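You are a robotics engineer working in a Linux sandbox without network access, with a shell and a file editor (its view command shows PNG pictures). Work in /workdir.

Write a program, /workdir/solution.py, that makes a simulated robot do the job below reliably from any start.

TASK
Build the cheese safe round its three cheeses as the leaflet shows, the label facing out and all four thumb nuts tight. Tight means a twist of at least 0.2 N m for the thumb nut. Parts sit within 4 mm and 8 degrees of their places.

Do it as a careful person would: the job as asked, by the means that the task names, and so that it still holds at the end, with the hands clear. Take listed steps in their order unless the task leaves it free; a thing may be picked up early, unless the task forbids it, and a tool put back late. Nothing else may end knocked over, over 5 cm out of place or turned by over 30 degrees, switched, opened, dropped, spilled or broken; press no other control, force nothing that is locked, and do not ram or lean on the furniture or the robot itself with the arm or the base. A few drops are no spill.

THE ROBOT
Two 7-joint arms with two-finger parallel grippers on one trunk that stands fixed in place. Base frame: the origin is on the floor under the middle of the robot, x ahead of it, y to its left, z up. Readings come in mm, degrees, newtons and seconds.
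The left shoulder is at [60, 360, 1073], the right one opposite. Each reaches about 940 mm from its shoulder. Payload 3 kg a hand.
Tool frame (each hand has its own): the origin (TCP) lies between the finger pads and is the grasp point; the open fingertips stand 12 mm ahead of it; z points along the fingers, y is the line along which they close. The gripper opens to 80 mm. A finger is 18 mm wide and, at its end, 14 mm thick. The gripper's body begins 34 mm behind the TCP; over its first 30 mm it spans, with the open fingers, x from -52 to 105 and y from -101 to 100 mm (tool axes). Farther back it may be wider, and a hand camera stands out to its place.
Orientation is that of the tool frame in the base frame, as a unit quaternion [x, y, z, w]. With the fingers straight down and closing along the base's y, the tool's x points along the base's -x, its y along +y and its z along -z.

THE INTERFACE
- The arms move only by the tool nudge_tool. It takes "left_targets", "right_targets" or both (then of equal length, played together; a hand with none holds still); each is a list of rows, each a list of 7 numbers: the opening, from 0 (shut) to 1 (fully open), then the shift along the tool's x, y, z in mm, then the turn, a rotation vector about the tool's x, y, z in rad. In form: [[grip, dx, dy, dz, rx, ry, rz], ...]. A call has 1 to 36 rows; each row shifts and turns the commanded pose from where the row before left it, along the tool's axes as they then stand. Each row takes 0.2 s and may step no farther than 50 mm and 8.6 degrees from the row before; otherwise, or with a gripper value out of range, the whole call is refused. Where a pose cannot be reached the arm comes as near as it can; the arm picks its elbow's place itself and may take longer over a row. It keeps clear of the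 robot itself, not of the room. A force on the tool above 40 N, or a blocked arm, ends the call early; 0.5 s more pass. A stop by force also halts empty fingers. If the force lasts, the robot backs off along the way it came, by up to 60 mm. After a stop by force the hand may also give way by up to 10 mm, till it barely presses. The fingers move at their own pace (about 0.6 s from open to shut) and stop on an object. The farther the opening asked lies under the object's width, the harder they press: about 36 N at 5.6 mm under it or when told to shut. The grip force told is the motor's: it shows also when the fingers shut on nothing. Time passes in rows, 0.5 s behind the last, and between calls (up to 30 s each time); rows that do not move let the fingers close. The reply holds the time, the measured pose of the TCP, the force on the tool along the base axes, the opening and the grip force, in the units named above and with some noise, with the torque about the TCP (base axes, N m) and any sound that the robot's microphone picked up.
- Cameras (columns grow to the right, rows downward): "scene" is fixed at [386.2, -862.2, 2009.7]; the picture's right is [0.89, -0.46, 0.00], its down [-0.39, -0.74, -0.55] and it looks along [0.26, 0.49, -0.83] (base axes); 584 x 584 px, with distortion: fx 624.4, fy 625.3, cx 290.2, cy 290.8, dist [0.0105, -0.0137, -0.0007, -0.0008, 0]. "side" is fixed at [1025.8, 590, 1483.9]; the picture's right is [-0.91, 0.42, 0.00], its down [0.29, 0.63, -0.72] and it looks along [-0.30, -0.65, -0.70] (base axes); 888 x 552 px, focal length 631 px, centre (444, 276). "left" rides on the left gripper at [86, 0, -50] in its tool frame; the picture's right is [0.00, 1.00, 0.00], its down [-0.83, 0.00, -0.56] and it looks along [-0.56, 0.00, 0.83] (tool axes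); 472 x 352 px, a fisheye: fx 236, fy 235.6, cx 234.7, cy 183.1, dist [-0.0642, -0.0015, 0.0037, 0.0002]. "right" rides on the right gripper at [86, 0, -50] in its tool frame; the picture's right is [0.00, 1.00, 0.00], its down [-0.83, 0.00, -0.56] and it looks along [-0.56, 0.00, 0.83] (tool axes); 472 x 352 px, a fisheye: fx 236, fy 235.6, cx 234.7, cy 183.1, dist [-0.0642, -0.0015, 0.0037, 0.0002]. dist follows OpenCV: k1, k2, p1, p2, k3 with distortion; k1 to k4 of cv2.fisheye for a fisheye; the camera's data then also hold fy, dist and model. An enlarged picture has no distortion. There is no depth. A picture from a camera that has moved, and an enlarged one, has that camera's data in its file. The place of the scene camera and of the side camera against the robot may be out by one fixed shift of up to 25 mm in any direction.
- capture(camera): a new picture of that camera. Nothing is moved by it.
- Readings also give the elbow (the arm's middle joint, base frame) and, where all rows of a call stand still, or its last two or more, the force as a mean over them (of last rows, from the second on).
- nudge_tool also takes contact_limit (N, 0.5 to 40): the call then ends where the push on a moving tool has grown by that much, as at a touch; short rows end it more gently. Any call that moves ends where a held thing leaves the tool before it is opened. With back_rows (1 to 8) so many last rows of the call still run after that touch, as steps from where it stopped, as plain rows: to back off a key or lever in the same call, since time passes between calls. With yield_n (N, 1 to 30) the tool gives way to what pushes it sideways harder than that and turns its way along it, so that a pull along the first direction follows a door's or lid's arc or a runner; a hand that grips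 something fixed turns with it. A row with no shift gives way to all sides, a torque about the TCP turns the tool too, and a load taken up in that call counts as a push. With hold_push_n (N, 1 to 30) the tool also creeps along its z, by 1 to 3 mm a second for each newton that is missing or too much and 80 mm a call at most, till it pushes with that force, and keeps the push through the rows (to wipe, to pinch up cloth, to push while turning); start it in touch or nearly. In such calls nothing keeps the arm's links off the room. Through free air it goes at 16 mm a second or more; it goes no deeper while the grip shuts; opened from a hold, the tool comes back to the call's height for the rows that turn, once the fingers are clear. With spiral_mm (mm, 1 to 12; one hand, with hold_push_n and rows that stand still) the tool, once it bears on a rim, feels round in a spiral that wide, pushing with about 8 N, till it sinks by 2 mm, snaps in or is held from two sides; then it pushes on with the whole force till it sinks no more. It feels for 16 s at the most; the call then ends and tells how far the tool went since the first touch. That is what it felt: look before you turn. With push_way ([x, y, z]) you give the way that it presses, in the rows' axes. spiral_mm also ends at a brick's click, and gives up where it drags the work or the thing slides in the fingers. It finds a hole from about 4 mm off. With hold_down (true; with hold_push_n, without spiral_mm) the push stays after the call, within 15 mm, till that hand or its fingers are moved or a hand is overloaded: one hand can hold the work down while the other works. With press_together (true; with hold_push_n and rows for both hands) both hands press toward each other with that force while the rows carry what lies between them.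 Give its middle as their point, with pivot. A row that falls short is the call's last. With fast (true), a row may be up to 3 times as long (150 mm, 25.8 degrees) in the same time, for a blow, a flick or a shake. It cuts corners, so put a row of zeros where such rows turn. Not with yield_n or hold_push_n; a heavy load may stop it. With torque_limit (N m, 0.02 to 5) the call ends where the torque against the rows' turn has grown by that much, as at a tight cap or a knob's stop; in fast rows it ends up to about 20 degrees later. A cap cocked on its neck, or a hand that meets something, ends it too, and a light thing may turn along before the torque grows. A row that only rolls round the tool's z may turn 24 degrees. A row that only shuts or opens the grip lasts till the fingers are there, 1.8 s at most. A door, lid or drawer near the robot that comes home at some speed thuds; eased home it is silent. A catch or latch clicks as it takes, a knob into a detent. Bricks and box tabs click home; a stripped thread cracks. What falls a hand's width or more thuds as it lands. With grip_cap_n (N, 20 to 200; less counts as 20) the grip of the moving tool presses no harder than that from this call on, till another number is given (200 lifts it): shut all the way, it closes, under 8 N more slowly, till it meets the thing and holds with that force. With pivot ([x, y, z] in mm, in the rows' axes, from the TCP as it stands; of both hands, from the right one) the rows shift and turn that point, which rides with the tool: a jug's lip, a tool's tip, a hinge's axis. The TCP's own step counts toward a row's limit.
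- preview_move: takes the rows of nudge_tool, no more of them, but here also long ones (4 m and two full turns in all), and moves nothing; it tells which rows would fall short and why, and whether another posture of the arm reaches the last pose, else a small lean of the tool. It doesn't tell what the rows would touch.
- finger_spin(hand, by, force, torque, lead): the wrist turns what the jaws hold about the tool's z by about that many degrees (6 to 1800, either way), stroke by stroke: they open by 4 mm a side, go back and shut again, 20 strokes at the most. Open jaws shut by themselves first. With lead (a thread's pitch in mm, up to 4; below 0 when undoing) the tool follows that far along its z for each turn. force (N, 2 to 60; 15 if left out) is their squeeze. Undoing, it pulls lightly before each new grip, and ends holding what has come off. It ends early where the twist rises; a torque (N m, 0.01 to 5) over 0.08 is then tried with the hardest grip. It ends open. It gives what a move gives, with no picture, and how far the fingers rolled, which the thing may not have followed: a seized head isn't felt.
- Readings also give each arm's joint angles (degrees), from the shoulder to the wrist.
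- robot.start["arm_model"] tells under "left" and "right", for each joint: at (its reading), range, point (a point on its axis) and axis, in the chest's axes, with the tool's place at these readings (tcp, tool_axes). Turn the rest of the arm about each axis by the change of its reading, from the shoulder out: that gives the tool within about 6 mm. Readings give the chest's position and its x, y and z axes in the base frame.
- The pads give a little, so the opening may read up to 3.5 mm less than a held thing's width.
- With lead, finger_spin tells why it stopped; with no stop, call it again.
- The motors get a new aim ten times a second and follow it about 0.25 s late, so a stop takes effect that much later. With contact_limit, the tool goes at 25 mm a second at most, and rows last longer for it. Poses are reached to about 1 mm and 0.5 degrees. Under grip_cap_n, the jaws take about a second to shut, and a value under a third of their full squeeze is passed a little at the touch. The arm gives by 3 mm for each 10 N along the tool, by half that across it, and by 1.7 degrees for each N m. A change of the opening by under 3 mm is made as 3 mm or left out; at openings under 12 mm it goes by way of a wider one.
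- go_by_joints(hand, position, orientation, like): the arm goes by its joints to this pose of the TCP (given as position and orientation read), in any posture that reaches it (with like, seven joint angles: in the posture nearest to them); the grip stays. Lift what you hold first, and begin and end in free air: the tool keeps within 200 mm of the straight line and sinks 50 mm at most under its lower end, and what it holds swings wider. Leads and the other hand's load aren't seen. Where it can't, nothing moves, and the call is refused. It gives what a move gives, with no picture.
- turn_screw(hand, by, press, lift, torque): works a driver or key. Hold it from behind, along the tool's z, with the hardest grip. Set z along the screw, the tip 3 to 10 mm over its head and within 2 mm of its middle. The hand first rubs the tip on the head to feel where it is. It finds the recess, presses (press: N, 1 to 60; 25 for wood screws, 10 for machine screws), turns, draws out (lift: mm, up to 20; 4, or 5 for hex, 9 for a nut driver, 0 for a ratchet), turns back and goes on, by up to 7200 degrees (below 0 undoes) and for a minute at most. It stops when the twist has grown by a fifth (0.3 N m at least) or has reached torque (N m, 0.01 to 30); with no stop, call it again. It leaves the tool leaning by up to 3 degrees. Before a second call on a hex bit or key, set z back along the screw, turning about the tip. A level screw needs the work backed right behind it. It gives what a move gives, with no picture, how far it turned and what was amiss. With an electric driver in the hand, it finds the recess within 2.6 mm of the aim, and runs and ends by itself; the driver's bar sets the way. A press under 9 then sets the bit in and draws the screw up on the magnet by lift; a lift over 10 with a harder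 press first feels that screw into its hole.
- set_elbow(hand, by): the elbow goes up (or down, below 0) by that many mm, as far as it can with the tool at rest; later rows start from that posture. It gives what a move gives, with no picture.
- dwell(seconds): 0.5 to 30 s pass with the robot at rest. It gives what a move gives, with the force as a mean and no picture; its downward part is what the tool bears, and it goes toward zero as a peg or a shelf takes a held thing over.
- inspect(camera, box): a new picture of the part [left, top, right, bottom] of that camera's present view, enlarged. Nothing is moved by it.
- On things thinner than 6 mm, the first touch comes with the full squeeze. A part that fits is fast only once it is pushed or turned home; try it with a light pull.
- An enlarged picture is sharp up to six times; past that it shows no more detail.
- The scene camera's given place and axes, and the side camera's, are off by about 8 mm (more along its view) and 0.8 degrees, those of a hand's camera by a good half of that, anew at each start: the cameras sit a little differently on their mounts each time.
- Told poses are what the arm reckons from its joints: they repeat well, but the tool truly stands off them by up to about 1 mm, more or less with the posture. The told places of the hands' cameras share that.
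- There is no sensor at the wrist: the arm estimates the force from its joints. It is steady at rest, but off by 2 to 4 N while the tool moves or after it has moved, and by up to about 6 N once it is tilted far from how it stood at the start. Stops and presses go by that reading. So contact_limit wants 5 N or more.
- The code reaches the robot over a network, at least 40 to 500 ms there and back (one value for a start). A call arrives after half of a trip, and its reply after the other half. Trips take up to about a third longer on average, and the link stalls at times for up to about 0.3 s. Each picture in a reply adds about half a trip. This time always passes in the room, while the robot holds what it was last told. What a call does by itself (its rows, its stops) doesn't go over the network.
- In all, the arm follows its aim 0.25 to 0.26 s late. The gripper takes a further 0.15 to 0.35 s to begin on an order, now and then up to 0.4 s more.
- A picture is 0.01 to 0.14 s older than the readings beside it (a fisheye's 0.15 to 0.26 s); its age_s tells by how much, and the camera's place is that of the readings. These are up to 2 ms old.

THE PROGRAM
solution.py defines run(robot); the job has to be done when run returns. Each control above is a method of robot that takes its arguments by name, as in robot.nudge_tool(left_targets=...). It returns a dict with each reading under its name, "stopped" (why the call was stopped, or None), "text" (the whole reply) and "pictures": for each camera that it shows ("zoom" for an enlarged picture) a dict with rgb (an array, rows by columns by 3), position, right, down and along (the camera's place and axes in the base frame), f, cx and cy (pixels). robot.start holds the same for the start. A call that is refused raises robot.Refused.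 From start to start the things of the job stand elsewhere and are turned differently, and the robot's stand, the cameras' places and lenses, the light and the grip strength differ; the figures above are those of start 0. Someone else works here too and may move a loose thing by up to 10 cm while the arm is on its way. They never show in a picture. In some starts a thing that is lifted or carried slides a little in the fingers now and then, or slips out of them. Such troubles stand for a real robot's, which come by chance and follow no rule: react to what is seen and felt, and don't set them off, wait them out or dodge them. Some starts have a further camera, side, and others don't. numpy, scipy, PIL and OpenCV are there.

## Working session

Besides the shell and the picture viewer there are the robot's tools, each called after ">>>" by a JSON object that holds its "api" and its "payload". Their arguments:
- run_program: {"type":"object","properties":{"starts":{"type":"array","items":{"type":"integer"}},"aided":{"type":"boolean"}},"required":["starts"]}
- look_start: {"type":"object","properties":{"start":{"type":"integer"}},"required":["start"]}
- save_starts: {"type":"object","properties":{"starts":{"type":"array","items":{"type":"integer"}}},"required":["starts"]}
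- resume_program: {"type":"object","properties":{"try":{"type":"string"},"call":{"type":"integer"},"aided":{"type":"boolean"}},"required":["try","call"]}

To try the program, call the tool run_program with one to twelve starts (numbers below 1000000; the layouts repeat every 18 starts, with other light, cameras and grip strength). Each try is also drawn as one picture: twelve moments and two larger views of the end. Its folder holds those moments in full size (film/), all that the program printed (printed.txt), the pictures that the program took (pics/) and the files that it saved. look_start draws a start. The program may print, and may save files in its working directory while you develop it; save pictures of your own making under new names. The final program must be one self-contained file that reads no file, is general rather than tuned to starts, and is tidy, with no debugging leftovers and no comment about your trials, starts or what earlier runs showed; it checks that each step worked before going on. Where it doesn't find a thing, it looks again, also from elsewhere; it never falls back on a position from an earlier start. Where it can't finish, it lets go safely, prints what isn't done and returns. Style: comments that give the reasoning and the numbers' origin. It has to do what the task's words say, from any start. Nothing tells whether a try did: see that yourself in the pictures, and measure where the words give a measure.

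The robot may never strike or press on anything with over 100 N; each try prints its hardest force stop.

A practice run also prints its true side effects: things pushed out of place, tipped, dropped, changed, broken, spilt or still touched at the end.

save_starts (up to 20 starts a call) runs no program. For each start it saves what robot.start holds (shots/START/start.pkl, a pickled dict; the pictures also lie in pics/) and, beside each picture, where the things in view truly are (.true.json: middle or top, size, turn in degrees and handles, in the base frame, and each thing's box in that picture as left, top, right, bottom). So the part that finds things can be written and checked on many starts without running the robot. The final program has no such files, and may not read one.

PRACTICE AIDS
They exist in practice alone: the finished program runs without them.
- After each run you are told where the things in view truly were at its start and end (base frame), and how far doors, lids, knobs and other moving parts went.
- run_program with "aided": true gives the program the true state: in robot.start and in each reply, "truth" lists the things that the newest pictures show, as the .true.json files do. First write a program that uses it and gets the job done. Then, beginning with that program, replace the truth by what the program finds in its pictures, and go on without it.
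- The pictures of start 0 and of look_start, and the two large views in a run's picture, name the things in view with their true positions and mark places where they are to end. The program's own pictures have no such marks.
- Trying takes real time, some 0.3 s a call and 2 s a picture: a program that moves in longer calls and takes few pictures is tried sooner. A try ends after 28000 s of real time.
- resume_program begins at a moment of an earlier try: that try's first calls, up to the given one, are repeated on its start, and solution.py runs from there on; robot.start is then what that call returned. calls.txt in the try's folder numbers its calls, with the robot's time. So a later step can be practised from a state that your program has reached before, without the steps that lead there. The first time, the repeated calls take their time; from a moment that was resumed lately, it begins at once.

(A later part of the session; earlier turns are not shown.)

```bash
cd /workdir; cat dev/arms.py
```

```text
# ----------------------------------------------------------------------------
# The arms
# ----------------------------------------------------------------------------

class Mishap(Exception):
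    """Something did not go as planned; the step looks again and starts over."""


def tool_pose(x, y, z, yaw, tilt=0.0, lean=0.0):
    """Fingers down with the camera's side heading to `yaw`, then tilted about
    the tool's y and leaned about its x. These six numbers are a 'stance'."""
    return placed(x, y, z, yaw) @ turn("x", 180) @ turn("y", tilt) @ turn("x", lean)


class Arm:
    def __init__(self, name, start):
        self.name, self.side = name, 1 if name == "left" else -1
        self.shoulder = np.array([60.0, 360.0 * self.side, 1073.0])
        # Out of the other arm's way, and 600 mm from the shoulder: at about 520 the upper arm stands upright,
        # where the first and third joints lose their hold on each other.
        self.rest = tool_pose(640, 470, 1020, 180) if name == "left" else tool_pose(630, -540, 1020, 180)
        self.held = self.grip = None
        self.bound_for, self.misses = self.rest, []     # its latest goal, and those after which something went wrong
        self.opening = 80.0         # as asked; `width` is as measured
        self.read(start)
        self.camera = Camera(name, start["pictures"][name], self.pose)

    def read(self, reply, rows=None):
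        """`aim` is the commanded pose, from which the next rows count. The tool sticks and slips
        about it by 0.4 mm at random, so after rows that ran through, a reading corrects it only in part."""
        axes = Rotation.from_quat(reply[self.name + "_orientation"]).as_matrix()
        self.pose = frame(reply[self.name + "_position"], axes)
        self.width = reply[self.name + "_gripper_width"]
        self.squeeze = reply[self.name + "_grip_force"]
        self.force = np.array(reply[self.name + "_contact_force"])
        self.moment = np.array(reply[self.name + "_moment"])
        self.joints = reply[self.name + "_joint angles"]
        if rows is None:
            self.aim = self.pose
        else:
            for row in rows:
                self.aim = self.aim @ from_step(np.array(row[1:]))
            self.aim = between(self.aim, self.pose, 0.6 if np.abs(self.force).max() < 4 else 0.0)

    @property
    def span(self):
        """How far apart the fingers are, or are about to be."""
        return self.grip.width if self.held else self.opening

    def pinches(self, grip):
        """Is something of the grip's width between the fingers? The pads give by up to 3.5 mm."""
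        return grip.width - 4.5 < self.width < grip.width + 2.5 and self.squeeze > 2

    def easy_yaw(self, place):
        """The middle of the 310 degrees that the wrist can turn through there."""
        x, y = np.moveaxis(np.asarray(place)[..., :2] - self.shoulder[:2], -1, 0)
        return 180 + np.degrees(np.arctan2(y, x)) - 45 * self.side

    def twist(self, pose):
        return wrap(yaw_of(pose) - self.easy_yaw(pose[:3, 3]))

    def stance(self, pose):
        _, pitch, roll = Rotation.from_matrix(pose[:3, :3]).as_euler("ZYX", degrees=True)
        return np.r_[pose[:3, 3], self.easy_yaw(pose[:3, 3]) + self.twist(pose), -pitch, wrap(roll - 180)]

    def spare_reach(self, places, fingers=-UP):
        """From the arm model: the wrist's middle lies 207 mm behind the TCP and
        88 mm aside, and stays within 719 mm of the shoulder."""
        wrist = places - 207 * fingers - self.shoulder
        return 719 - np.hypot((wrist * fingers).sum(-1), np.linalg.norm(np.cross(wrist, fingers), axis=-1) - 88)

    def reaches(self, pose, spare=8.0):
        return self.spare_reach(pose[:3, 3], pose[:3, 2]) >= spare and abs(self.twist(pose)) < 145

    def bend(self, places, fingers):
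        """By how many degrees the fingers stay steeper than the forearm, with the elbow upright; a turn to the side
        counts for a third. In line with the forearm, the wrist flips over. From the arm model: the upper arm is
        327 long, the forearm 393, and its axis dips 12 degrees more than its chord."""
        outward = (places - self.shoulder) * (1, 1, 0)
        outward /= np.linalg.norm(outward, axis=-1, keepdims=True)
        ahead, aside = (fingers * outward).sum(-1), np.cross(fingers, outward)[..., 2]
        span = np.clip(719 - self.spare_reach(places, fingers), 300, 719)
        drop = self.shoulder[2] - places[..., 2] + 207 * fingers[..., 2] + 88 * ahead
        dip = np.arcsin(drop / span) + np.arccos((span ** 2 + 393 ** 2 - 327 ** 2) / (2 * 393 * span)) + np.radians(12)
        return np.degrees(-ahead * np.sin(dip) - fingers[..., 2] * np.cos(dip) + np.abs(aside) / 3)

    def want_of_bend(self, pose):
        return max(25 - self.bend(pose[:3, 3], pose[:3, 2]), 0)

    def misses_at(self, pose):
        return sum(distance < 25 and angle < 20 for distance, angle in (gap(pose, miss) for miss in self.misses))

    def is_at_ease(self, pose):
        """Neither nearly stretched nor near the upright."""
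        return self.reaches(pose, 15) and np.linalg.norm((pose[:3, 3] - self.shoulder)[:2]) > 575

    def within_reach(self, pose, spare=4.0):
        """The pose, drawn level towards the shoulder as far as need be."""
        inward = (self.shoulder - pose[:3, 3]) * (1, 1, 0)
        poses = (frame(share * inward) @ pose for share in np.arange(0, 0.6, 0.004))
        return next((p for p in poses if self.spare_reach(p[:3, 3], p[:3, 2]) >= spare), pose)

    def climb(self, pose, height):
        """Poses from this one up to a height, straight up as far as the arm is long enough."""
        rise = max(height - pose[2, 3], 0)
        return [pose] + [self.within_reach(shift(z=z) @ pose) for z in np.linspace(0, rise, int(rise / 44 + 1.99))[1:]]

    def route(self, poses, step, degrees):
        """Poses from here through the given ones, no more than a step apart."""
        route, stance = [self.aim], self.stance(self.aim)
        for pose in poses:
            way = self.stance(pose) - stance
            count = int(np.ceil(max(np.linalg.norm(way[:3]) / step, np.linalg.norm(way[3:]) / degrees, 1e-6)))
            route += [tool_pose(*(stance + way * (i + 1) / count)) for i in range(count)]
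            stance = stance + way
        return route

    def rows(self, poses, step, degrees=8.0):
        return self.rows_along(self.route(poses, step, degrees))

    def rows_along(self, route):
        return [[self.opening / 80, *map(float, to_step(inverse(a) @ b))] for a, b in zip(route, route[1:])]

    def still(self, count):
        return [[self.opening / 80] + [0.0] * 6] * count

    def roll(self, degrees, step=23.9):
        """Rows that only roll about the fingers, clockwise from above; they may be 24 degrees long."""
        count = max(1, int(np.ceil(abs(degrees) / step)))
        return [[self.opening / 80] + [0.0] * 5 + [float(np.radians(degrees / count))]] * count


class Rig:
    """Moves and pictures; keeps the arms' readings up to date."""

    def __init__(self, robot):
        self.robot = robot
        self.left, self.right = self.arms = Arm("left", robot.start), Arm("right", robot.start)

    def play(self, rows, **options):
        """Play {arm: rows} together. Returns why they were stopped, if they were."""
        count = max(map(len, rows.values()))
        for first in range(0, count, 36):
            now = {arm: (own + arm.still(count - len(own)))[first:first + 36] for arm, own in rows.items()}
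            reply = self.robot.nudge_tool(**{arm.name + "_targets": own for arm, own in now.items()}, **options)
            stopped = reply["stopped"] or next((key for key in reply if "out of reach" in key), None)
            for arm, own in now.items():
                arm.read(reply, None if stopped else own)
            if stopped:
                return stopped
        return None

    def move(self, routes, step=45.0, settle=0):
        """Move {arm: poses} through free air, a load at 150 mm/s at most; `settle` still rows let the arms come to rest."""
        stopped = self.play({arm: arm.rows(poses, min(step, 30) if arm.held else step) + arm.still(settle)
                             for arm, poses in routes.items()})
        if stopped:
            raise Mishap(stopped)
        for arm, poses in routes.items():
            if arm.held and not arm.pinches(arm.grip):
                raise Mishap(f"the {arm.held.kind} has left the fingers")
            distance, angle = gap(arm.pose, poses[-1])
            if distance > 6 or angle > 3:
                raise Mishap(f"the {arm.name} arm ended {distance:.0f} mm and {angle:.0f} degrees off its aim")

    def can_follow(self, arm, poses):
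        route = arm.route(poses, 45, 8)
        route = [route[i] for i in np.linspace(0, len(route) - 1, min(len(route), 36)).astype(int)]
        reply = self.robot.preview_move(**{arm.name + "_targets": arm.rows_along(route)})
        return arm.name + " hand would fall short" not in reply

    def go_by_joints(self, arm, goal, posture):
        try:
            arm.read(self.robot.go_by_joints(hand=arm.name, position=goal[:3, 3].tolist(), like=posture,
                                             orientation=Rotation.from_matrix(goal[:3, :3]).as_quat().tolist()))
        except self.robot.Refused:
            print(f"The {arm.name} arm keeps its posture.")

    def picture(self, arm):
        picture = self.robot.capture(camera=arm.name)["pictures"][arm.name]
        return View(picture, arm.camera, arm.width)

    def enlarged(self, arm, points, margin=6.0):
        """An enlarged picture round these points and `margin` mm more, or None if they are out of view."""
        lens = arm.camera.lens
        seen = apply(inverse(arm.pose @ arm.camera.mount), points)
        seen = seen[seen[:, 2] > np.cos(np.radians(52)) * np.linalg.norm(seen, axis=1)]
        if not len(seen):
            return None
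        pixels = to_pixels(lens, seen)
        border = margin * lens["f"] / np.linalg.norm(seen, axis=1)[:, None]
        low, high = (pixels - border).min(0), (pixels + border).max(0)
        # Six times is the most that shows more detail: a box of 472 / 6 pixels.
        half = np.maximum((high - low) / 2, 39)
        size = np.array([472, 352])
        box = np.r_[np.maximum((low + high) / 2 - half, 0), np.minimum((low + high) / 2 + half, size)]
        if (box[2:] - box[:2]).min() < 20:
            return None
        picture = self.robot.inspect(camera=arm.name, box=[int(b) for b in box])["pictures"]["zoom"]
        return View(picture, arm.camera, arm.width)
```

```bash
cd /workdir; cat dev/routes.py; cat dev/geo.py
```

```text
# ----------------------------------------------------------------------------
# Routes for sliding and for carrying
# ----------------------------------------------------------------------------

ROOM = ((200, -1100), (1300, 900))      # more than the hands can reach


def hand_and_load(opening, held=None):
    return np.vstack([hand_skin(opening)] + ([apply(held.pose, held.shape.skin)] if held else []))


def clearance(tool, opening, cloud, held=None):
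    """How near the hand, and what it holds, come to the cloud's points (up to 25 mm)."""
    least = nearest_box(apply(inverse(tool), cloud), hand_boxes(opening), 25.0)
    if held:
        least = nearest_box(apply(inverse(tool @ held.pose), cloud), held.shape.bulk, least)
    return least


def table_clearance(tool, opening, held=None):
    return nearest_box(apply(tool, hand_and_load(opening, held)), TABLE_BLOCK, 25.0)


def room_map(things, area):
    """A function that tells how far points are, seen from above, from the things and from the area's border."""
    low, high = np.array(area)
    free = np.pad(np.ones((high - low) // 2, np.uint8), 1)

    def cells(points):
        index = ((points[..., :2] - low) / 2 + 1).astype(int).clip(0, np.array(free.shape) - 1)
        return index[..., 0], index[..., 1]

    free[cells(things)] = 0
    distances = 2 * cv2.distanceTransform(free, cv2.DIST_L2, 5)
    return lambda points: distances[cells(points)]


def ticks_through(place, low, high):
    """Lattice lines 10 mm apart, in x and in y, that cover an area and cross at the place; and its index among them."""
    before = np.maximum(np.ceil((place[:2] - low) / 10), 0).astype(int)
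    return [np.arange(p - 10 * n, max(p, end) + 10, 10) for p, n, end in zip(place, before, high)], tuple(before)


def cheapest_route(where, toll, first, goal_cost):
    """Search a lattice of three dimensions, in which a step costs its length by `where` times
    the toll. Returns `where` along the way from the node `first` to the best goal, or None."""
    number = np.arange(toll.size).reshape(toll.shape)
    nodes, links = np.argwhere(np.isfinite(toll)), []
    for move in lattice((-1, -1, -1), (1, 1, 1), 1)[:13].astype(int):   # the other 13 are their opposites
        inner = nodes[((nodes + move >= 0) & (nodes + move < toll.shape)).all(1)]
        a, b = tuple(inner.T), tuple((inner + move).T)
        cost = np.linalg.norm(where[a] - where[b], axis=1) * (toll[a] + toll[b]) / 2
        links.append(np.column_stack([number[a], number[b], cost])[np.isfinite(cost)])
    links = np.vstack(links)
    graph = coo_matrix((links[:, 2], links[:, :2].T.astype(int)), shape=(toll.size,) * 2)
    cost, before = dijkstra(graph, directed=False, indices=number[first], return_predecessors=True)
    cost += goal_cost.ravel()
    route = [cost.argmin()]
    while before[route[-1]] >= 0:
        route.append(before[route[-1]])
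    return where.reshape(toll.size, -1)[route[::-1]] if np.isfinite(cost.min()) else None


def slide_route(arm, part, grip, cloud, overhang, turns, goal_cost):
    """Slide a flat part with the hand at this grip. Returns its moves, each counted from where it is now, on the
    cheapest way to a good goal; or None. goal_cost takes a function that carries a point of the part to all poses
    of the lattice, and their yaws. It may jut out over the table's front edge. A degree of turn counts as 2 mm."""
    (start, half), tool = part.footprint(), part.pose @ grip.pose
    (xs, ys), first = ticks_through(part.middle, np.add(TABLE_AREA[0], 40), TABLE_AREA[1])
    x, y, yaws = np.meshgrid(xs, ys, yaw_of(start) + turns, indexing="ij")
    cos, sin = np.cos(np.radians(yaws)), np.sin(np.radians(yaws))

    def carried(point):
        u, v, w = apply(inverse(start) @ part.pose, point)
        return np.stack([x + cos * u - sin * v, y + sin * u + cos * v, np.full(x.shape, TABLE + w)], -1)

    def room_for(points, pose, above, area):
        room = room_map(cloud[cloud[:, 2] > above], area)
        return np.min([room(carried(point)) for point in apply(pose, points)], 0)

    outline = np.vstack([along_edges(rectangle(*half, 0), 12)[0], lattice((*-half, 0), (*half, 0), 300)])
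    own_room = room_for(outline, inverse(part.pose) @ start, 0, np.subtract(TABLE_AREA, [(overhang, 0), (0, 0)]))
    # It may have come to rest against something, so for its first 30 mm it may brush along that.
    leaving = np.hypot(x - start[0, 3], y - start[1, 3]) + 2 * np.abs(turns) < 31
    span = grip.opening / 2 + 14
    fingers = lattice((-9, -span, 0), (9, span, 0), 200)
    body = np.vstack([lattice((-35, -104, -34), (35, 104, -34), 35), lattice((-52, 0, -40), (110, 0, -40), 27),
                      lattice((0, -104, -150), (0, 104, -150), 35)])
    room = np.min([np.where(leaving, own_room.clip(3.1), own_room),
                   room_for(fingers, grip.pose, tool[2, 3] - 15, TABLE_AREA),
                   room_for(body, grip.pose, apply(tool, body)[:, 2].min() - 6, ROOM) - 14], 0)
    places = carried(grip.pose[:3, 3])
    pointing = carried(apply(grip.pose, UP)) - places
    twist = arm.easy_yaw(tool[:3, 3]) + arm.twist(tool) + turns - arm.easy_yaw(places)
    possible = (room > 3) & (arm.spare_reach(places, pointing) > 6) & (arm.bend(places, pointing) > 0) & (np.abs(twist) < 145)
    toll = np.where(possible, 1 + 150 / room.clip(3) ** 2, np.inf)
    first += (np.abs(turns).argmin(),)
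    toll[first] = 1
    route = cheapest_route(np.stack([x, y, 2 * yaws], -1), toll, first,
                           np.where(room > 6, goal_cost(carried, yaws), np.inf))
    return None if route is None else [placed(*node[:2], TABLE, node[2] / 2) @ inverse(start) for node in route]


def least_heights(body, xs, ys, stages, cloud):
    """How high the TCP has to be at each place and in each stage of its turn for the body's
    points to pass 4 mm over the table, and 8 mm over or 15 mm beside all that stands on it."""
    low = np.array([xs[0], ys[0]]) - 350
    grid = np.stack(np.meshgrid(np.arange(low[0], xs[-1] + 350, 5), np.arange(low[1], ys[-1] + 350, 5),
                                indexing="ij"), -1)
    skyline = (TABLE + 4) * ((grid > TABLE_BLOCK[0, 0, :2]) & (grid < TABLE_BLOCK[0, 1, :2])).all(-1)
    cells = np.rint((cloud[:, :2] - low) / 5).astype(int).clip(0, np.array(skyline.shape) - 1)
    np.maximum.at(skyline, tuple(cells.T), cloud[:, 2] + 8)
    skyline = cv2.dilate(skyline, cv2.getStructuringElement(cv2.MORPH_ELLIPSE, (7, 7)))
    width = skyline.shape[1]
    nodes = (70 + 2 * np.arange(len(xs)))[:, None, None] * width + (70 + 2 * np.arange(len(ys)))[:, None]
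    heights = []
    for angles in stages:
        points = apply(tool_pose(0, 0, 0, *angles), body)
        points = points[np.argsort(points[:, 2])]
        offsets, lowest = np.unique(np.rint(points[:, :2] / 5).astype(int) @ (width, 1), return_index=True)
        heights.append((skyline.ravel()[nodes + offsets] - points[lowest, 2]).max(-1))
    return np.stack(heights, -1)


def carry_route(arm, goal, cloud):
    """Poses that keep the load low, over bare table and away from its edge, so that a slip does least harm."""
    part, start, end = arm.held, arm.stance(arm.aim), arm.stance(goal)
    stages = np.linspace(start[3:], end[3:], int(np.linalg.norm(end[3:] - start[3:]) / 7.9) + 2)
    (xs, ys), first = ticks_through(start, np.minimum(start, end)[:2] - 120, np.maximum(start, end)[:2] + 120)
    floor = min(start[2], end[2])
    x, y, stage = np.meshgrid(xs, ys, np.arange(len(stages)), indexing="ij")
    z = np.maximum(least_heights(hand_and_load(arm.span, part), xs, ys, stages, cloud), floor)
    places, tools = np.stack([x, y, z], -1), [tool_pose(0, 0, 0, *angles) for angles in stages]
    load = places + [apply(tool @ part.pose, part.shape.middle) for tool in tools]
    spare = np.stack([arm.spare_reach(places[:, :, i], tool[:3, 2]) for i, tool in enumerate(tools)], -1)
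    # A falling part can hit what is within its own size. It rolls by 100 mm or so: from 110 to 190 mm
    # inside the edge, it stays both on the table and within reach.
    size = np.linalg.norm(part.shape.high)
    toll = (1 + (z - floor) / 20 + 3 * (1 - room_map(cloud, ROOM)(load) / size).clip(0)
            + (np.abs(load[..., 0] - TABLE_AREA[0][0] - 150) - 40).clip(0) / 20
            + 30 * ((spare < 8) | (np.abs(stages[:, 0] - arm.easy_yaw(places)) > 150)))
    goal_cost = np.full(toll.shape, np.inf)
    goal_cost[np.abs(xs - end[0]).argmin(), np.abs(ys - end[1]).argmin(), -1] = 0
    route = cheapest_route(np.concatenate([places, 8.0 * stage[..., None]], -1), toll, (*first, 0), goal_cost)
    route[-1, :2] = end[:2]
    # It rises early: dropped right beside an obstacle, a tall part would topple onto it.
    way = np.r_[0, np.linalg.norm(np.diff(route[:, :2], axis=0), axis=1).cumsum()]
    ahead = way - way[:, None]
    route[:, 2] = np.where((ahead > -21) & (ahead < 21 + 0.6 * part.shape.high[2]), route[:, 2], 0).max(1)
    route[[0, -1], 2] = np.maximum(route[[0, -1], 2], (start[2], end[2]))
    return [tool_pose(*node[:3], *stages[round(node[3] / 8)]) for node in [*route[:-1:2], route[-1]]] + [goal]
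from contextlib import suppress
from functools import cache, partial
from itertools import chain, islice, product

import cv2
import numpy as np
from scipy.ndimage import gaussian_filter1d
from scipy.sparse import coo_matrix
from scipy.sparse.csgraph import dijkstra
from scipy.spatial.transform import Rotation

# ----------------------------------------------------------------------------
# Poses: 4 x 4 matrices in the base frame, mm
# ----------------------------------------------------------------------------

UP = np.array([0.0, 0.0, 1.0])


def frame(position=(0, 0, 0), axes=np.eye(3)):
    pose = np.eye(4)
    pose[:3, :3], pose[:3, 3] = axes, position
    return pose


def turn(axis, degrees):
    return frame(axes=Rotation.from_euler(axis, degrees, degrees=True).as_matrix())


def shift(x=0.0, y=0.0, z=0.0):
    return frame((x, y, z))


def placed(x, y, z, yaw):
    return shift(x, y, z) @ turn("z", yaw)


def from_step(step):
    """The pose of a small step: three shifts, then a rotation vector."""
    return frame(step[:3], Rotation.from_rotvec(step[3:]).as_matrix())


def to_step(pose):
    return np.r_[pose[:3, 3], Rotation.from_matrix(pose[:3, :3]).as_rotvec()]


def inverse(pose):
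    return frame(-pose[:3, :3].T @ pose[:3, 3], pose[:3, :3].T)


def apply(pose, points):
    return np.asarray(points, float) @ pose[:3, :3].T + pose[:3, 3]


def wrap(degrees):
    return (degrees + 180.0) % 360.0 - 180.0


def yaw_of(pose):
    return float(np.degrees(np.arctan2(pose[1, 0], pose[0, 0])))


def tilt_of(pose):
    return float(np.degrees(np.arccos(np.clip(pose[2, 2], -1, 1))))


def raised(pose, height):
    return shift(z=height) @ pose


def gap(a, b):
    """Distance (mm) and angle (degrees) between two poses."""
    step = to_step(inverse(a) @ b)
    return float(np.linalg.norm(step[:3])), float(np.degrees(np.linalg.norm(step[3:])))


def between(a, b, share):
    return a @ from_step(share * to_step(inverse(a) @ b))


def corners(low, high):
    return np.array([[x, y, z] for x in (low[0], high[0]) for y in (low[1], high[1])
                     for z in (low[2], high[2])], float)


def nearest_box(points, boxes, most):
    """The least distance from the points to the boxes, below 0 if one lies inside, `most` at most."""
    points = points[((points > boxes[:, 0].min(0) - most) & (points < boxes[:, 1].max(0) + most)).all(1)]
    outside = np.maximum(boxes[:, 0] - points[:, None], points[:, None] - boxes[:, 1])
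    return (np.linalg.norm(np.maximum(outside, 0), axis=2) + np.minimum(outside.max(2), 0)).min(initial=most)
```

```bash
cd /workdir; cat dev/bench.py
```

```text
# ----------------------------------------------------------------------------
# The bench: what stands where, and moving among it
# ----------------------------------------------------------------------------

class Failure(Exception):
    """The job cannot go on."""


def freedom(part):
    if part.hand:
        return SUNK if part.kind == "nut" else GRIPPED_ROUND if part.shape.is_round else GRIPPED
    return STANDING_ROUND if part.shape.is_round and not part.has_fallen else STANDING


# Stances (x, y, z, yaw) of the left and right hand for a look round the table.
# They are high above everything, and far enough apart in yaw to tell a shift
# of the camera on its hand from a shift of what it sees.
LOOK_ROUND = [((590, 250, 1080, 180), (610, -260, 1080, 180)),
              ((660, -20, 1020, 180), (740, -330, 1010, 110)),
              ((720, 90, 1010, 90), (680, -480, 1010, 180)),
              ((720, 330, 1010, 110), (760, -330, 1010, 270))]

# Joint angles at the arms' rest, from the arm model. With the elbow upright, fingers that point forwards and down
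# come in line with the forearm, where the wrist flips and runs into its ends; these keep them 15 degrees off it.
UPRIGHT = [-15, 12, 0, 113, 0, 55, -15]
ELBOW_RIGHT = [80, 47, -90, 107, 50, 79, -45]
ELBOW_LEFT = [-81, 35, 83, 108, -37, 72, 13]


class Grip:
    """A way to hold a part: the tool's pose in the part's frame, the part's width there, and how far the
    fingertips go down beside it. The hand looks from `hover` mm back; the open fingers have `margin` to each side."""

    def __init__(self, pose, width, depth, hover=45.0, drawback=0.0, settled=None, shut=0.0, margin=6.5):
        self.pose, self.width, self.depth, self.hover, self.drawback = pose, width, depth, hover, drawback
        self.opening, self.shut = width + 2 * margin, shut
        self.settled = pose if settled is None else settled     # once the pads have lined the part up


class Bench(Rig):
    def __init__(self, robot):
        super().__init__(robot)
        self.parts = []
        self.lost = []          # those of them that have to be searched for

    def all_of(self, *kinds):
        return [part for part in self.parts if part.kind in kinds]

    @property
    def base(self):
        return self.all_of("base")[0]

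    def built(self):
        return [part for part in self.parts if part.seat is not None]

    def pose_of(self, part):
        return getattr(self, part.hand).pose @ part.pose if part.hand else part.pose

    def in_room(self, arm=None):
        """The parts that stand free, and the one that this arm holds."""
        return [part for part in self.parts if part.hand in (None, arm and arm.name)]

    def cloud(self, without=()):
        """Points on all that stands free; the one on the floor is there for an empty table."""
        return np.vstack([np.zeros(3)] + [apply(p.pose, p.shape.skin) for p in self.in_room() if p not in without])

    def follow(self, leader):
        """The base and what is built on it go together: where one of them is tells where all are."""
        pose = self.base.pose if leader.seat is None else leader.pose @ inverse(leader.seat)
        self.base.pose = placed(*pose[:3, 3], yaw_of(pose))
        for part in self.built():
            part.pose = self.base.pose @ part.seat

    def look(self, arm, part, reach=6.0, sigma=None):
        """Enlarge a part and fit its pose. Returns whether it is there; if not, its pose stays as it was."""
        view, before = self.enlarged(arm, apply(part.pose, part.shape.skin), reach + 4), part.pose
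        if tilt_of(before) < 1:
            part.pose = placed(*part.place, yaw_of(before))
        if view and fit([view], {part: freedom(part) if sigma is None else sigma}, self.in_room(arm), reach)[part] > 0.45:
            return True
        part.pose = before
        return False

    # -- moving

    def way(self, arm, goal, cloud):
        """Straight there if that is clear, but a load only for a short way. Else a load
        is kept low, and an empty hand goes up, across and down, no higher than need be."""
        def clear(poses):
            return all(clearance(pose, arm.span, cloud, arm.held) > 12
                       and table_clearance(pose, arm.span, arm.held) > 4 for pose in poses)

        distance, angle = gap(arm.pose, goal)
        short = not arm.held or np.linalg.norm(goal[:2, 3] - arm.pose[:2, 3]) < 60
        if distance < 15 and angle < 10 or short and clear(arm.route([goal], 12, 8)):
            return [goal]
        if arm.held:
            return [arm.within_reach(pose) for pose in arm.route(carry_route(arm, goal, cloud), 29, 8)[1:-1]] + [goal]
        for height in max(arm.aim[2, 3], goal[2, 3]) + np.arange(0, 330, 15):
            up, down = arm.climb(arm.aim, height), arm.climb(goal, height)[::-1]
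            if height > 1130 or clear(arm.route([up[-1], down[0]], 12, 8)[len(arm.route([up[-1]], 12, 8)) - 1:]):
                break
        return up[1:] + down

    def travel(self, arm, goal, opening=None, make_room=True):
        """Go there past whatever stands between, while the other arm gets out of the way."""
        if opening is not None:
            arm.opening = opening
        arm.bound_for = goal
        goals, other = {arm: goal}, self.left if arm is self.right else self.right
        if make_room and not other.held and gap(other.pose, other.rest)[0] > 20:
            goals[other] = other.rest
        cloud = self.cloud()
        self.move({mover: self.checked_way(mover, aim, cloud) for mover, aim in goals.items()}, settle=1)

    def checked_way(self, arm, goal, cloud):
        """With a tilted hand, a way can run the wrist into its ends. Then the arm changes over by its joints,
        so high that its load may sink by 50 mm and still clear the rods."""
        poses = self.way(arm, goal, cloud)
        if max(arm.aim[2, 2], goal[2, 2]) < -np.cos(np.radians(15)) or self.can_follow(arm, poses):
            return poses
        for height in (1110, 1030):
            if self.can_follow(arm, arm.climb(arm.aim, height)):
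                self.move({arm: arm.climb(arm.aim, height)})
                self.go_by_joints(arm, arm.climb(goal, 1110)[-1], UPRIGHT)
                break
        return self.way(arm, goal, cloud)

    def feel(self, arm, goal, limit=7.0, step=5.0):
        """Go slowly to the goal and stop at a touch. Returns how far before the goal that came, 0 if none did.
        The stop comes 0.25 s late, which adds about 4 N for each mm of a step: short steps where a touch is likely."""
        stopped = self.play({arm: arm.rows([goal], step) + arm.still(1)}, contact_limit=limit)
        if stopped and "as much as was asked" not in stopped:
            raise Mishap(stopped)
        return gap(arm.pose, goal)[0] if stopped else 0.0

    def take_posture(self, arm, posture=UPRIGHT, slack=45):
        """Passing near the upright, the upper arm winds up bit by bit, which swings the elbow to one side."""
        has_flipped = arm.joints[5] < 0
        if (abs(arm.joints[2] - posture[2]) > slack or has_flipped) and not arm.held:
            self.travel(arm, arm.rest, make_room=False)
            self.go_by_joints(arm, arm.within_reach(raised(arm.rest, 40)), posture)

    def set_opening(self, arm, opening):
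        arm.opening = opening
        self.play({arm: arm.still(1)})

    # -- taking and leaving

    def rate_grips(self, arm, part, grips):
        """The cost of the best grip, and that grip or None. It has most room for the
        fingers and least turn of the wrist, and hasn't gone wrong before."""
        cloud, best, least = self.cloud([part]), None, np.inf
        for grip in grips:
            tool = part.pose @ grip.pose
            way_in = [tool @ shift(z=-back) for back in np.linspace(grip.hover, 0, 3)]
            if (grip.drawback < least and arm.reaches(tool) and arm.reaches(way_in[0], 2)
                    and table_clearance(tool, grip.opening) > 1):
                room = min(clearance(pose, grip.opening, cloud) for pose in way_in)
                cost = grip.drawback + 40 / max(room, 0.1) + abs(arm.twist(tool)) / 90 + 3 * arm.misses_at(way_in[0]) ** 2
                if room > 1.5 and cost < least:
                    best, least = grip, cost
        return least, best

    def best_grip(self, arm, part, grips):
        return self.rate_grips(arm, part, grips)[1]

    def approach(self, arm, part, grips):
        """Look at the part from just before it, again if it isn't quite where it was; then
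        bring the open fingers round it. Returns the grip, or None if this arm has none."""
        for _ in range(5):
            grip, before = self.best_grip(arm, part, grips), part.pose
            if grip is None:
                return None
            self.travel(arm, part.pose @ grip.pose @ shift(z=-grip.hover), grip.opening)
            # A toppled panel shows only its edge from here; the search has seen it better.
            if not (part.kind in PANELS and part.has_fallen or self.look(arm, part)):
                self.lost.append(part)
                raise Mishap(f"the {part.kind} isn't where it was")
            if gap(before, part.pose)[0] < 8 and self.best_grip(arm, part, [grip]):
                self.reach_round(arm, part, grip)
                return grip
        raise Mishap(f"the {part.kind} can't be made out from close by")

    def reach_round(self, arm, part, grip):
        goal = part.pose @ grip.pose
        self.move({arm: [goal @ shift(z=-grip.depth - 5)]})
        if self.feel(arm, goal) > 2.5:
            self.move({arm: [goal @ shift(z=-grip.hover)]})
            raise Mishap(f"the fingers met something on their way round the {part.kind}")

    def close_on(self, arm, part, grip):
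        """Shut the fingers and check by their opening that the part is between them."""
        self.set_opening(arm, grip.shut)
        if not arm.pinches(grip):
            width = arm.width
            self.set_opening(arm, grip.opening)
            self.move({arm: [arm.pose @ shift(z=-grip.hover)]})
            raise Mishap(f"the fingers stopped at {width:.0f} mm, not on the {part.kind}")
        # The pads line the part up across them; along them it stays where it was.
        off = to_step(inverse(arm.pose) @ part.pose @ grip.pose) * (1, 0, 1, 0, 1, 0)
        part.pose, part.hand = from_step(off) @ inverse(grip.settled), arm.name
        arm.held, arm.grip = part, grip

    def take(self, arm, part, grips):
        """Returns the grip, or None if this arm has none."""
        if part.home is None:
            part.home = part.pose
        try:
            grip = self.approach(arm, part, grips)
            if grip:
                self.close_on(arm, part, grip)
        except Mishap:
            if part.has_fallen:     # it may lie otherwise than it seemed to
                self.lost.append(part)
            raise
        return grip

    def leave(self, arm):
        """From now on the held part counts as standing where it is."""
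        part, arm.held = arm.held, None
        part.pose, part.hand = arm.pose @ part.pose, None

    def let_go(self, arm):
        if arm.held:
            self.leave(arm)
        self.set_opening(arm, arm.grip.opening)
        self.move({arm: [arm.within_reach(arm.aim @ shift(z=-arm.grip.hover))]}, settle=1)

    def lift(self, arm, height):
        self.move({arm: [arm.within_reach(raised(arm.aim, height))]}, step=20)

    def tool_for(self, arm, pose, height=0.0):
        """Where the tool has to be for the held part to be this high over a pose."""
        return raised(pose, height) @ inverse(arm.held.pose)

    def put_down(self, arm, pose):
        """Set the held part down and see where it has come to rest."""
        part = arm.held
        self.travel(arm, self.tool_for(arm, pose, 20))
        with suppress(Mishap):      # if it can't be made out in the fingers, it goes all the way by feel
            self.check_hold(arm)
            self.move({arm: [self.tool_for(arm, pose, 5)]})
        self.feel(arm, self.tool_for(arm, pose, -0.7), step=2.0)
        self.let_go(arm)
        part.pose = part.home = pose
        if tilt_of(pose) > 1 or part.shape is not SHAPES[part.kind] or not self.look(arm, part):
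            self.lost.append(part)
            self.find_lost()

    def view_of_held(self, arm):
        return self.enlarged(arm, apply(self.pose_of(arm.held), arm.held.shape.skin), 16)

    def check_hold(self, arm, sigma=None):
        """See how the part sits in the fingers now. Returns by how many degrees it has swung."""
        part, before = arm.held, arm.held.pose
        if fit_held(self.view_of_held(arm), part, freedom(part) if sigma is None else sigma, self.in_room(arm)) < 0.45:
            part.pose = before
            raise Mishap(f"the {part.kind} doesn't sit in the fingers as it did")
        return gap(before, part.pose)[1]

    def against_table(self, arm, tool):
        """A pose near this one, and on the way to it, with bare table under the held part and behind
        its foot: wood doesn't show against wood. The lines of sight lean by 27 degrees."""
        room, offsets = room_map(self.cloud(), TABLE_AREA), lattice((-200, -200, 0), (260, 400, 0), 20)
        backdrop, places = apply(tool, lattice((-140, -30, 0), (0, 30, 0), 20)), tool[:3, 3] + offsets
        cost = (1.5 * np.linalg.norm(offsets, axis=1) + 0.5 * np.linalg.norm((places - arm.pose[:3, 3])[:, :2], axis=1)
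                + 4 * (110 - room(places)).clip(0))
        return next((frame(offset) @ tool for offset in offsets[np.argsort(cost)]
                     if room(backdrop + offset).min() > 18 and arm.is_at_ease(frame(offset) @ tool)), tool)

    def best_lie(self, arm):
        """How the held part can be set down with the fingers closing level and the hand off the table: as nearly
        upright as can be. A round part rolls to rest from any lean; a tall one has to settle upright, or else lie."""
        part = arm.held
        steady = np.degrees(np.arctan2(0.7 * part.shape.high[1], part.shape.middle[2]))
        attitudes = [tool_pose(0, 0, 0, 0, tilt) @ frame(axes=part.pose[:3, :3]) for tilt in sorted(range(-77, 78), key=abs)]
        for attitude in sorted(attitudes, key=lambda attitude: tilt_of(attitude) // 2.5):
            lean = tilt_of(attitude)
            lie = part.shape.resting(attitude if lean > 2.5 else np.eye(4))
            if ((part.shape.is_round or lean < max(steady, 2.5) or abs(lean - 90) < 2.5)
                    and table_clearance(self.tool_for(arm, shift(800, 0, TABLE) @ lie), arm.grip.opening) > 1):
                return lie
        raise Failure(f"the {part.kind} can't be set down as it is held")

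    def free_spots(self, arm, keep_clear):
        """Poses for the held part, on the table or the slate, that the right arm reaches too; the roomiest
        first. A part that is going to lie is stood up best from there if its top points to the right."""
        def awkwardness(pose):
            tool = self.tool_for(arm, pose)
            return abs(arm.twist(tool)) + 10 * arm.want_of_bend(tool) + 300 * pose[1, 2] * (tilt_of(pose) > 45)

        part, lie, cloud = arm.held, self.best_lie(arm), self.cloud()
        things, slate = np.vstack([cloud, keep_clear]), self.all_of("slate")[0]
        on_table = lattice((600, -300, TABLE), (800, 100, TABLE), 10)
        on_slate = apply(slate.pose, lattice((-90, 0, SLATE_TOP), (90, 0, SLATE_TOP), 10))
        room = np.r_[room_map(things, ROOM)(on_table).clip(0, 90),
                     room_map(things[things[:, 2] > TABLE + SLATE_TOP + 2], ROOM)(on_slate).clip(0, 75) - 25]
        spots = np.vstack([on_table, on_slate])
        merit = np.minimum(room, spots[:, 0] - 570) - np.linalg.norm(spots - self.pose_of(part)[:3, 3], axis=1) / 30
        for spot in spots[np.argsort(-merit)]:
            if min(each.spare_reach(spot + 15 * UP) for each in (arm, self.right)) > 15:
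                for pose in sorted((placed(*spot, yaw) @ lie for yaw in range(0, 360, 30)), key=awkwardness):
                    tool = self.tool_for(arm, pose, 9)
                    way = [raised(tool, 15), *(tool @ shift(z=-back) for back in np.linspace(0, arm.grip.hover, 4))]
                    if not arm.misses_at(tool) and clearance(tool, arm.grip.opening, cloud, part) > 8 and all(
                            arm.reaches(each, 12) and arm.want_of_bend(each) < 15 and clearance(each, 80, cloud) > 8
                            for each in way):
                        yield pose

    def free_spot(self, arm, keep_clear=np.zeros((0, 3))):
        spots = list(islice(self.free_spots(arm, keep_clear), 12))
        if not spots:
            raise Failure(f"there is no room to put the {arm.held.kind} down")
        return next((spot for spot in spots if self.can_follow(arm, [self.tool_for(arm, spot)])), spots[0])

    # -- things that are not where they were

    def lookout(self, arm, pose):
        """A place to look from, as far over this pose as need be; an empty hand opens wide, so that it hides least."""
        if not arm.held:
            arm.opening = 80.0
        cloud = self.cloud()
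        for height in range(60 if arm.held else 0, 300, 20):
            stand = arm.within_reach(raised(pose, height), 20)
            if clearance(stand, arm.span, cloud, arm.held) > 15:
                break
        return stand

    def views_round(self, part, close):
        """Three pictures by the nearer arm: enlarged ones from close by, yet over all loose parts, or wide ones."""
        place = part.middle
        arm = min(self.arms, key=lambda arm: np.linalg.norm(place - arm.shoulder))
        self.take_posture(arm)
        height, views = max(place[2], TABLE + 25) + 130 if close else 1010, []
        for twist in np.array([100, 0, -100]) * (1 if arm.twist(arm.aim) > 0 else -1):
            self.travel(arm, self.lookout(arm, tool_pose(*place[:2], height, arm.easy_yaw(place) + twist) @ shift(50)))
            views.append(self.enlarged(arm, apply(part.pose, part.shape.skin), 25) if close else self.picture(arm))
        return [view for view in views if view]

    def look_from(self, stances):
        cloud = self.cloud()
        self.move({arm: self.way(arm, self.lookout(arm, tool_pose(*stance)), cloud)
                   for arm, stance in zip(self.arms, stances)}, settle=2)
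        return [self.picture(arm) for arm in self.arms]

    def search(self, part):
        """Look round the part's last place, then over the whole table, and check each likely place from close by."""
        gone = [self.base, *self.built()] if part is self.base or part.seat is not None else []
        others = [other for other in self.in_room() if other not in gone + self.lost]
        for attempt in range(4):
            if attempt % 2:
                stances = np.add(LOOK_ROUND, np.array([-4, 20, 0, 10]) * (attempt - 1))
                views, area = [view for pair in stances for view in self.look_from(pair)], TABLE_AREA
            else:
                views, area = self.views_round(part, close=False), (part.middle[:2] - 170, part.middle[:2] + 170)
            best, most = None, 0.5
            for guess in islice(likely_places(part, views, area, others), 3):
                close = self.views_round(guess, close=True)
                found, support = make_out(guess, close, others)
                if support > most:
                    best, most = (found.shape, oriented(found, part.pose, close)), support
                if support > 0.62:      # chance alone gives up to 0.5
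                    break
            if best:
                part.shape, part.pose = best
                return self.follow(part)
        raise Failure(f"the {part.kind} is not to be found")

    def find_lost(self):
        while self.lost:
            self.search(self.lost[0])
            self.lost = [part for part in self.lost if part is not self.lost[0]]

    def withdraw(self, arm, least=0):
        """Rise gently, by `least` mm or more, until the hand and its load are clear of everything."""
        def room(pose):
            return min(clearance(pose, arm.span, cloud, arm.held), table_clearance(pose, arm.span, arm.held) + 5)

        cloud = self.cloud(self.lost)
        height = next((height for height in range(least, 200, 5) if room(raised(arm.aim, height)) >= 12), 200)
        for _ in range(3):
            if height >= 3:
                height = self.feel(arm, arm.within_reach(raised(arm.aim, height)), limit=12.0)

    def get_clear(self):
        """After a mishap: open the empty hands, note what has left the fingers, and rise off the work."""
        self.play({arm: arm.still(2) for arm in self.arms})
        for arm in self.arms:
            is_open = arm.squeeze <= 2
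            if arm.held and not arm.pinches(arm.grip):
                self.lost.append(arm.held)
                self.leave(arm)
                is_open = False
            if arm.held or is_open:
                self.withdraw(arm)
            else:
                self.set_opening(arm, arm.grip.opening)
                self.withdraw(arm, int(arm.grip.hover))

    def stand_down(self):
        """Put back whatever is still held, by feel, and take the hands away."""
        with suppress(Mishap, self.robot.Refused):
            self.get_clear()
        for arm in self.arms:
            with suppress(Mishap, Failure, self.robot.Refused):
                if arm.held:
                    spot = arm.held.home
                    tool = self.tool_for(arm, spot)
                    if not arm.reaches(tool) or table_clearance(tool, arm.grip.opening) < 1:
                        spot = self.free_spot(arm)
                    self.travel(arm, self.tool_for(arm, spot, 35), make_room=False)
                    self.feel(arm, self.tool_for(arm, spot, -10), step=2.0)
                    self.let_go(arm)
                self.travel(arm, arm.rest, make_room=False)
```

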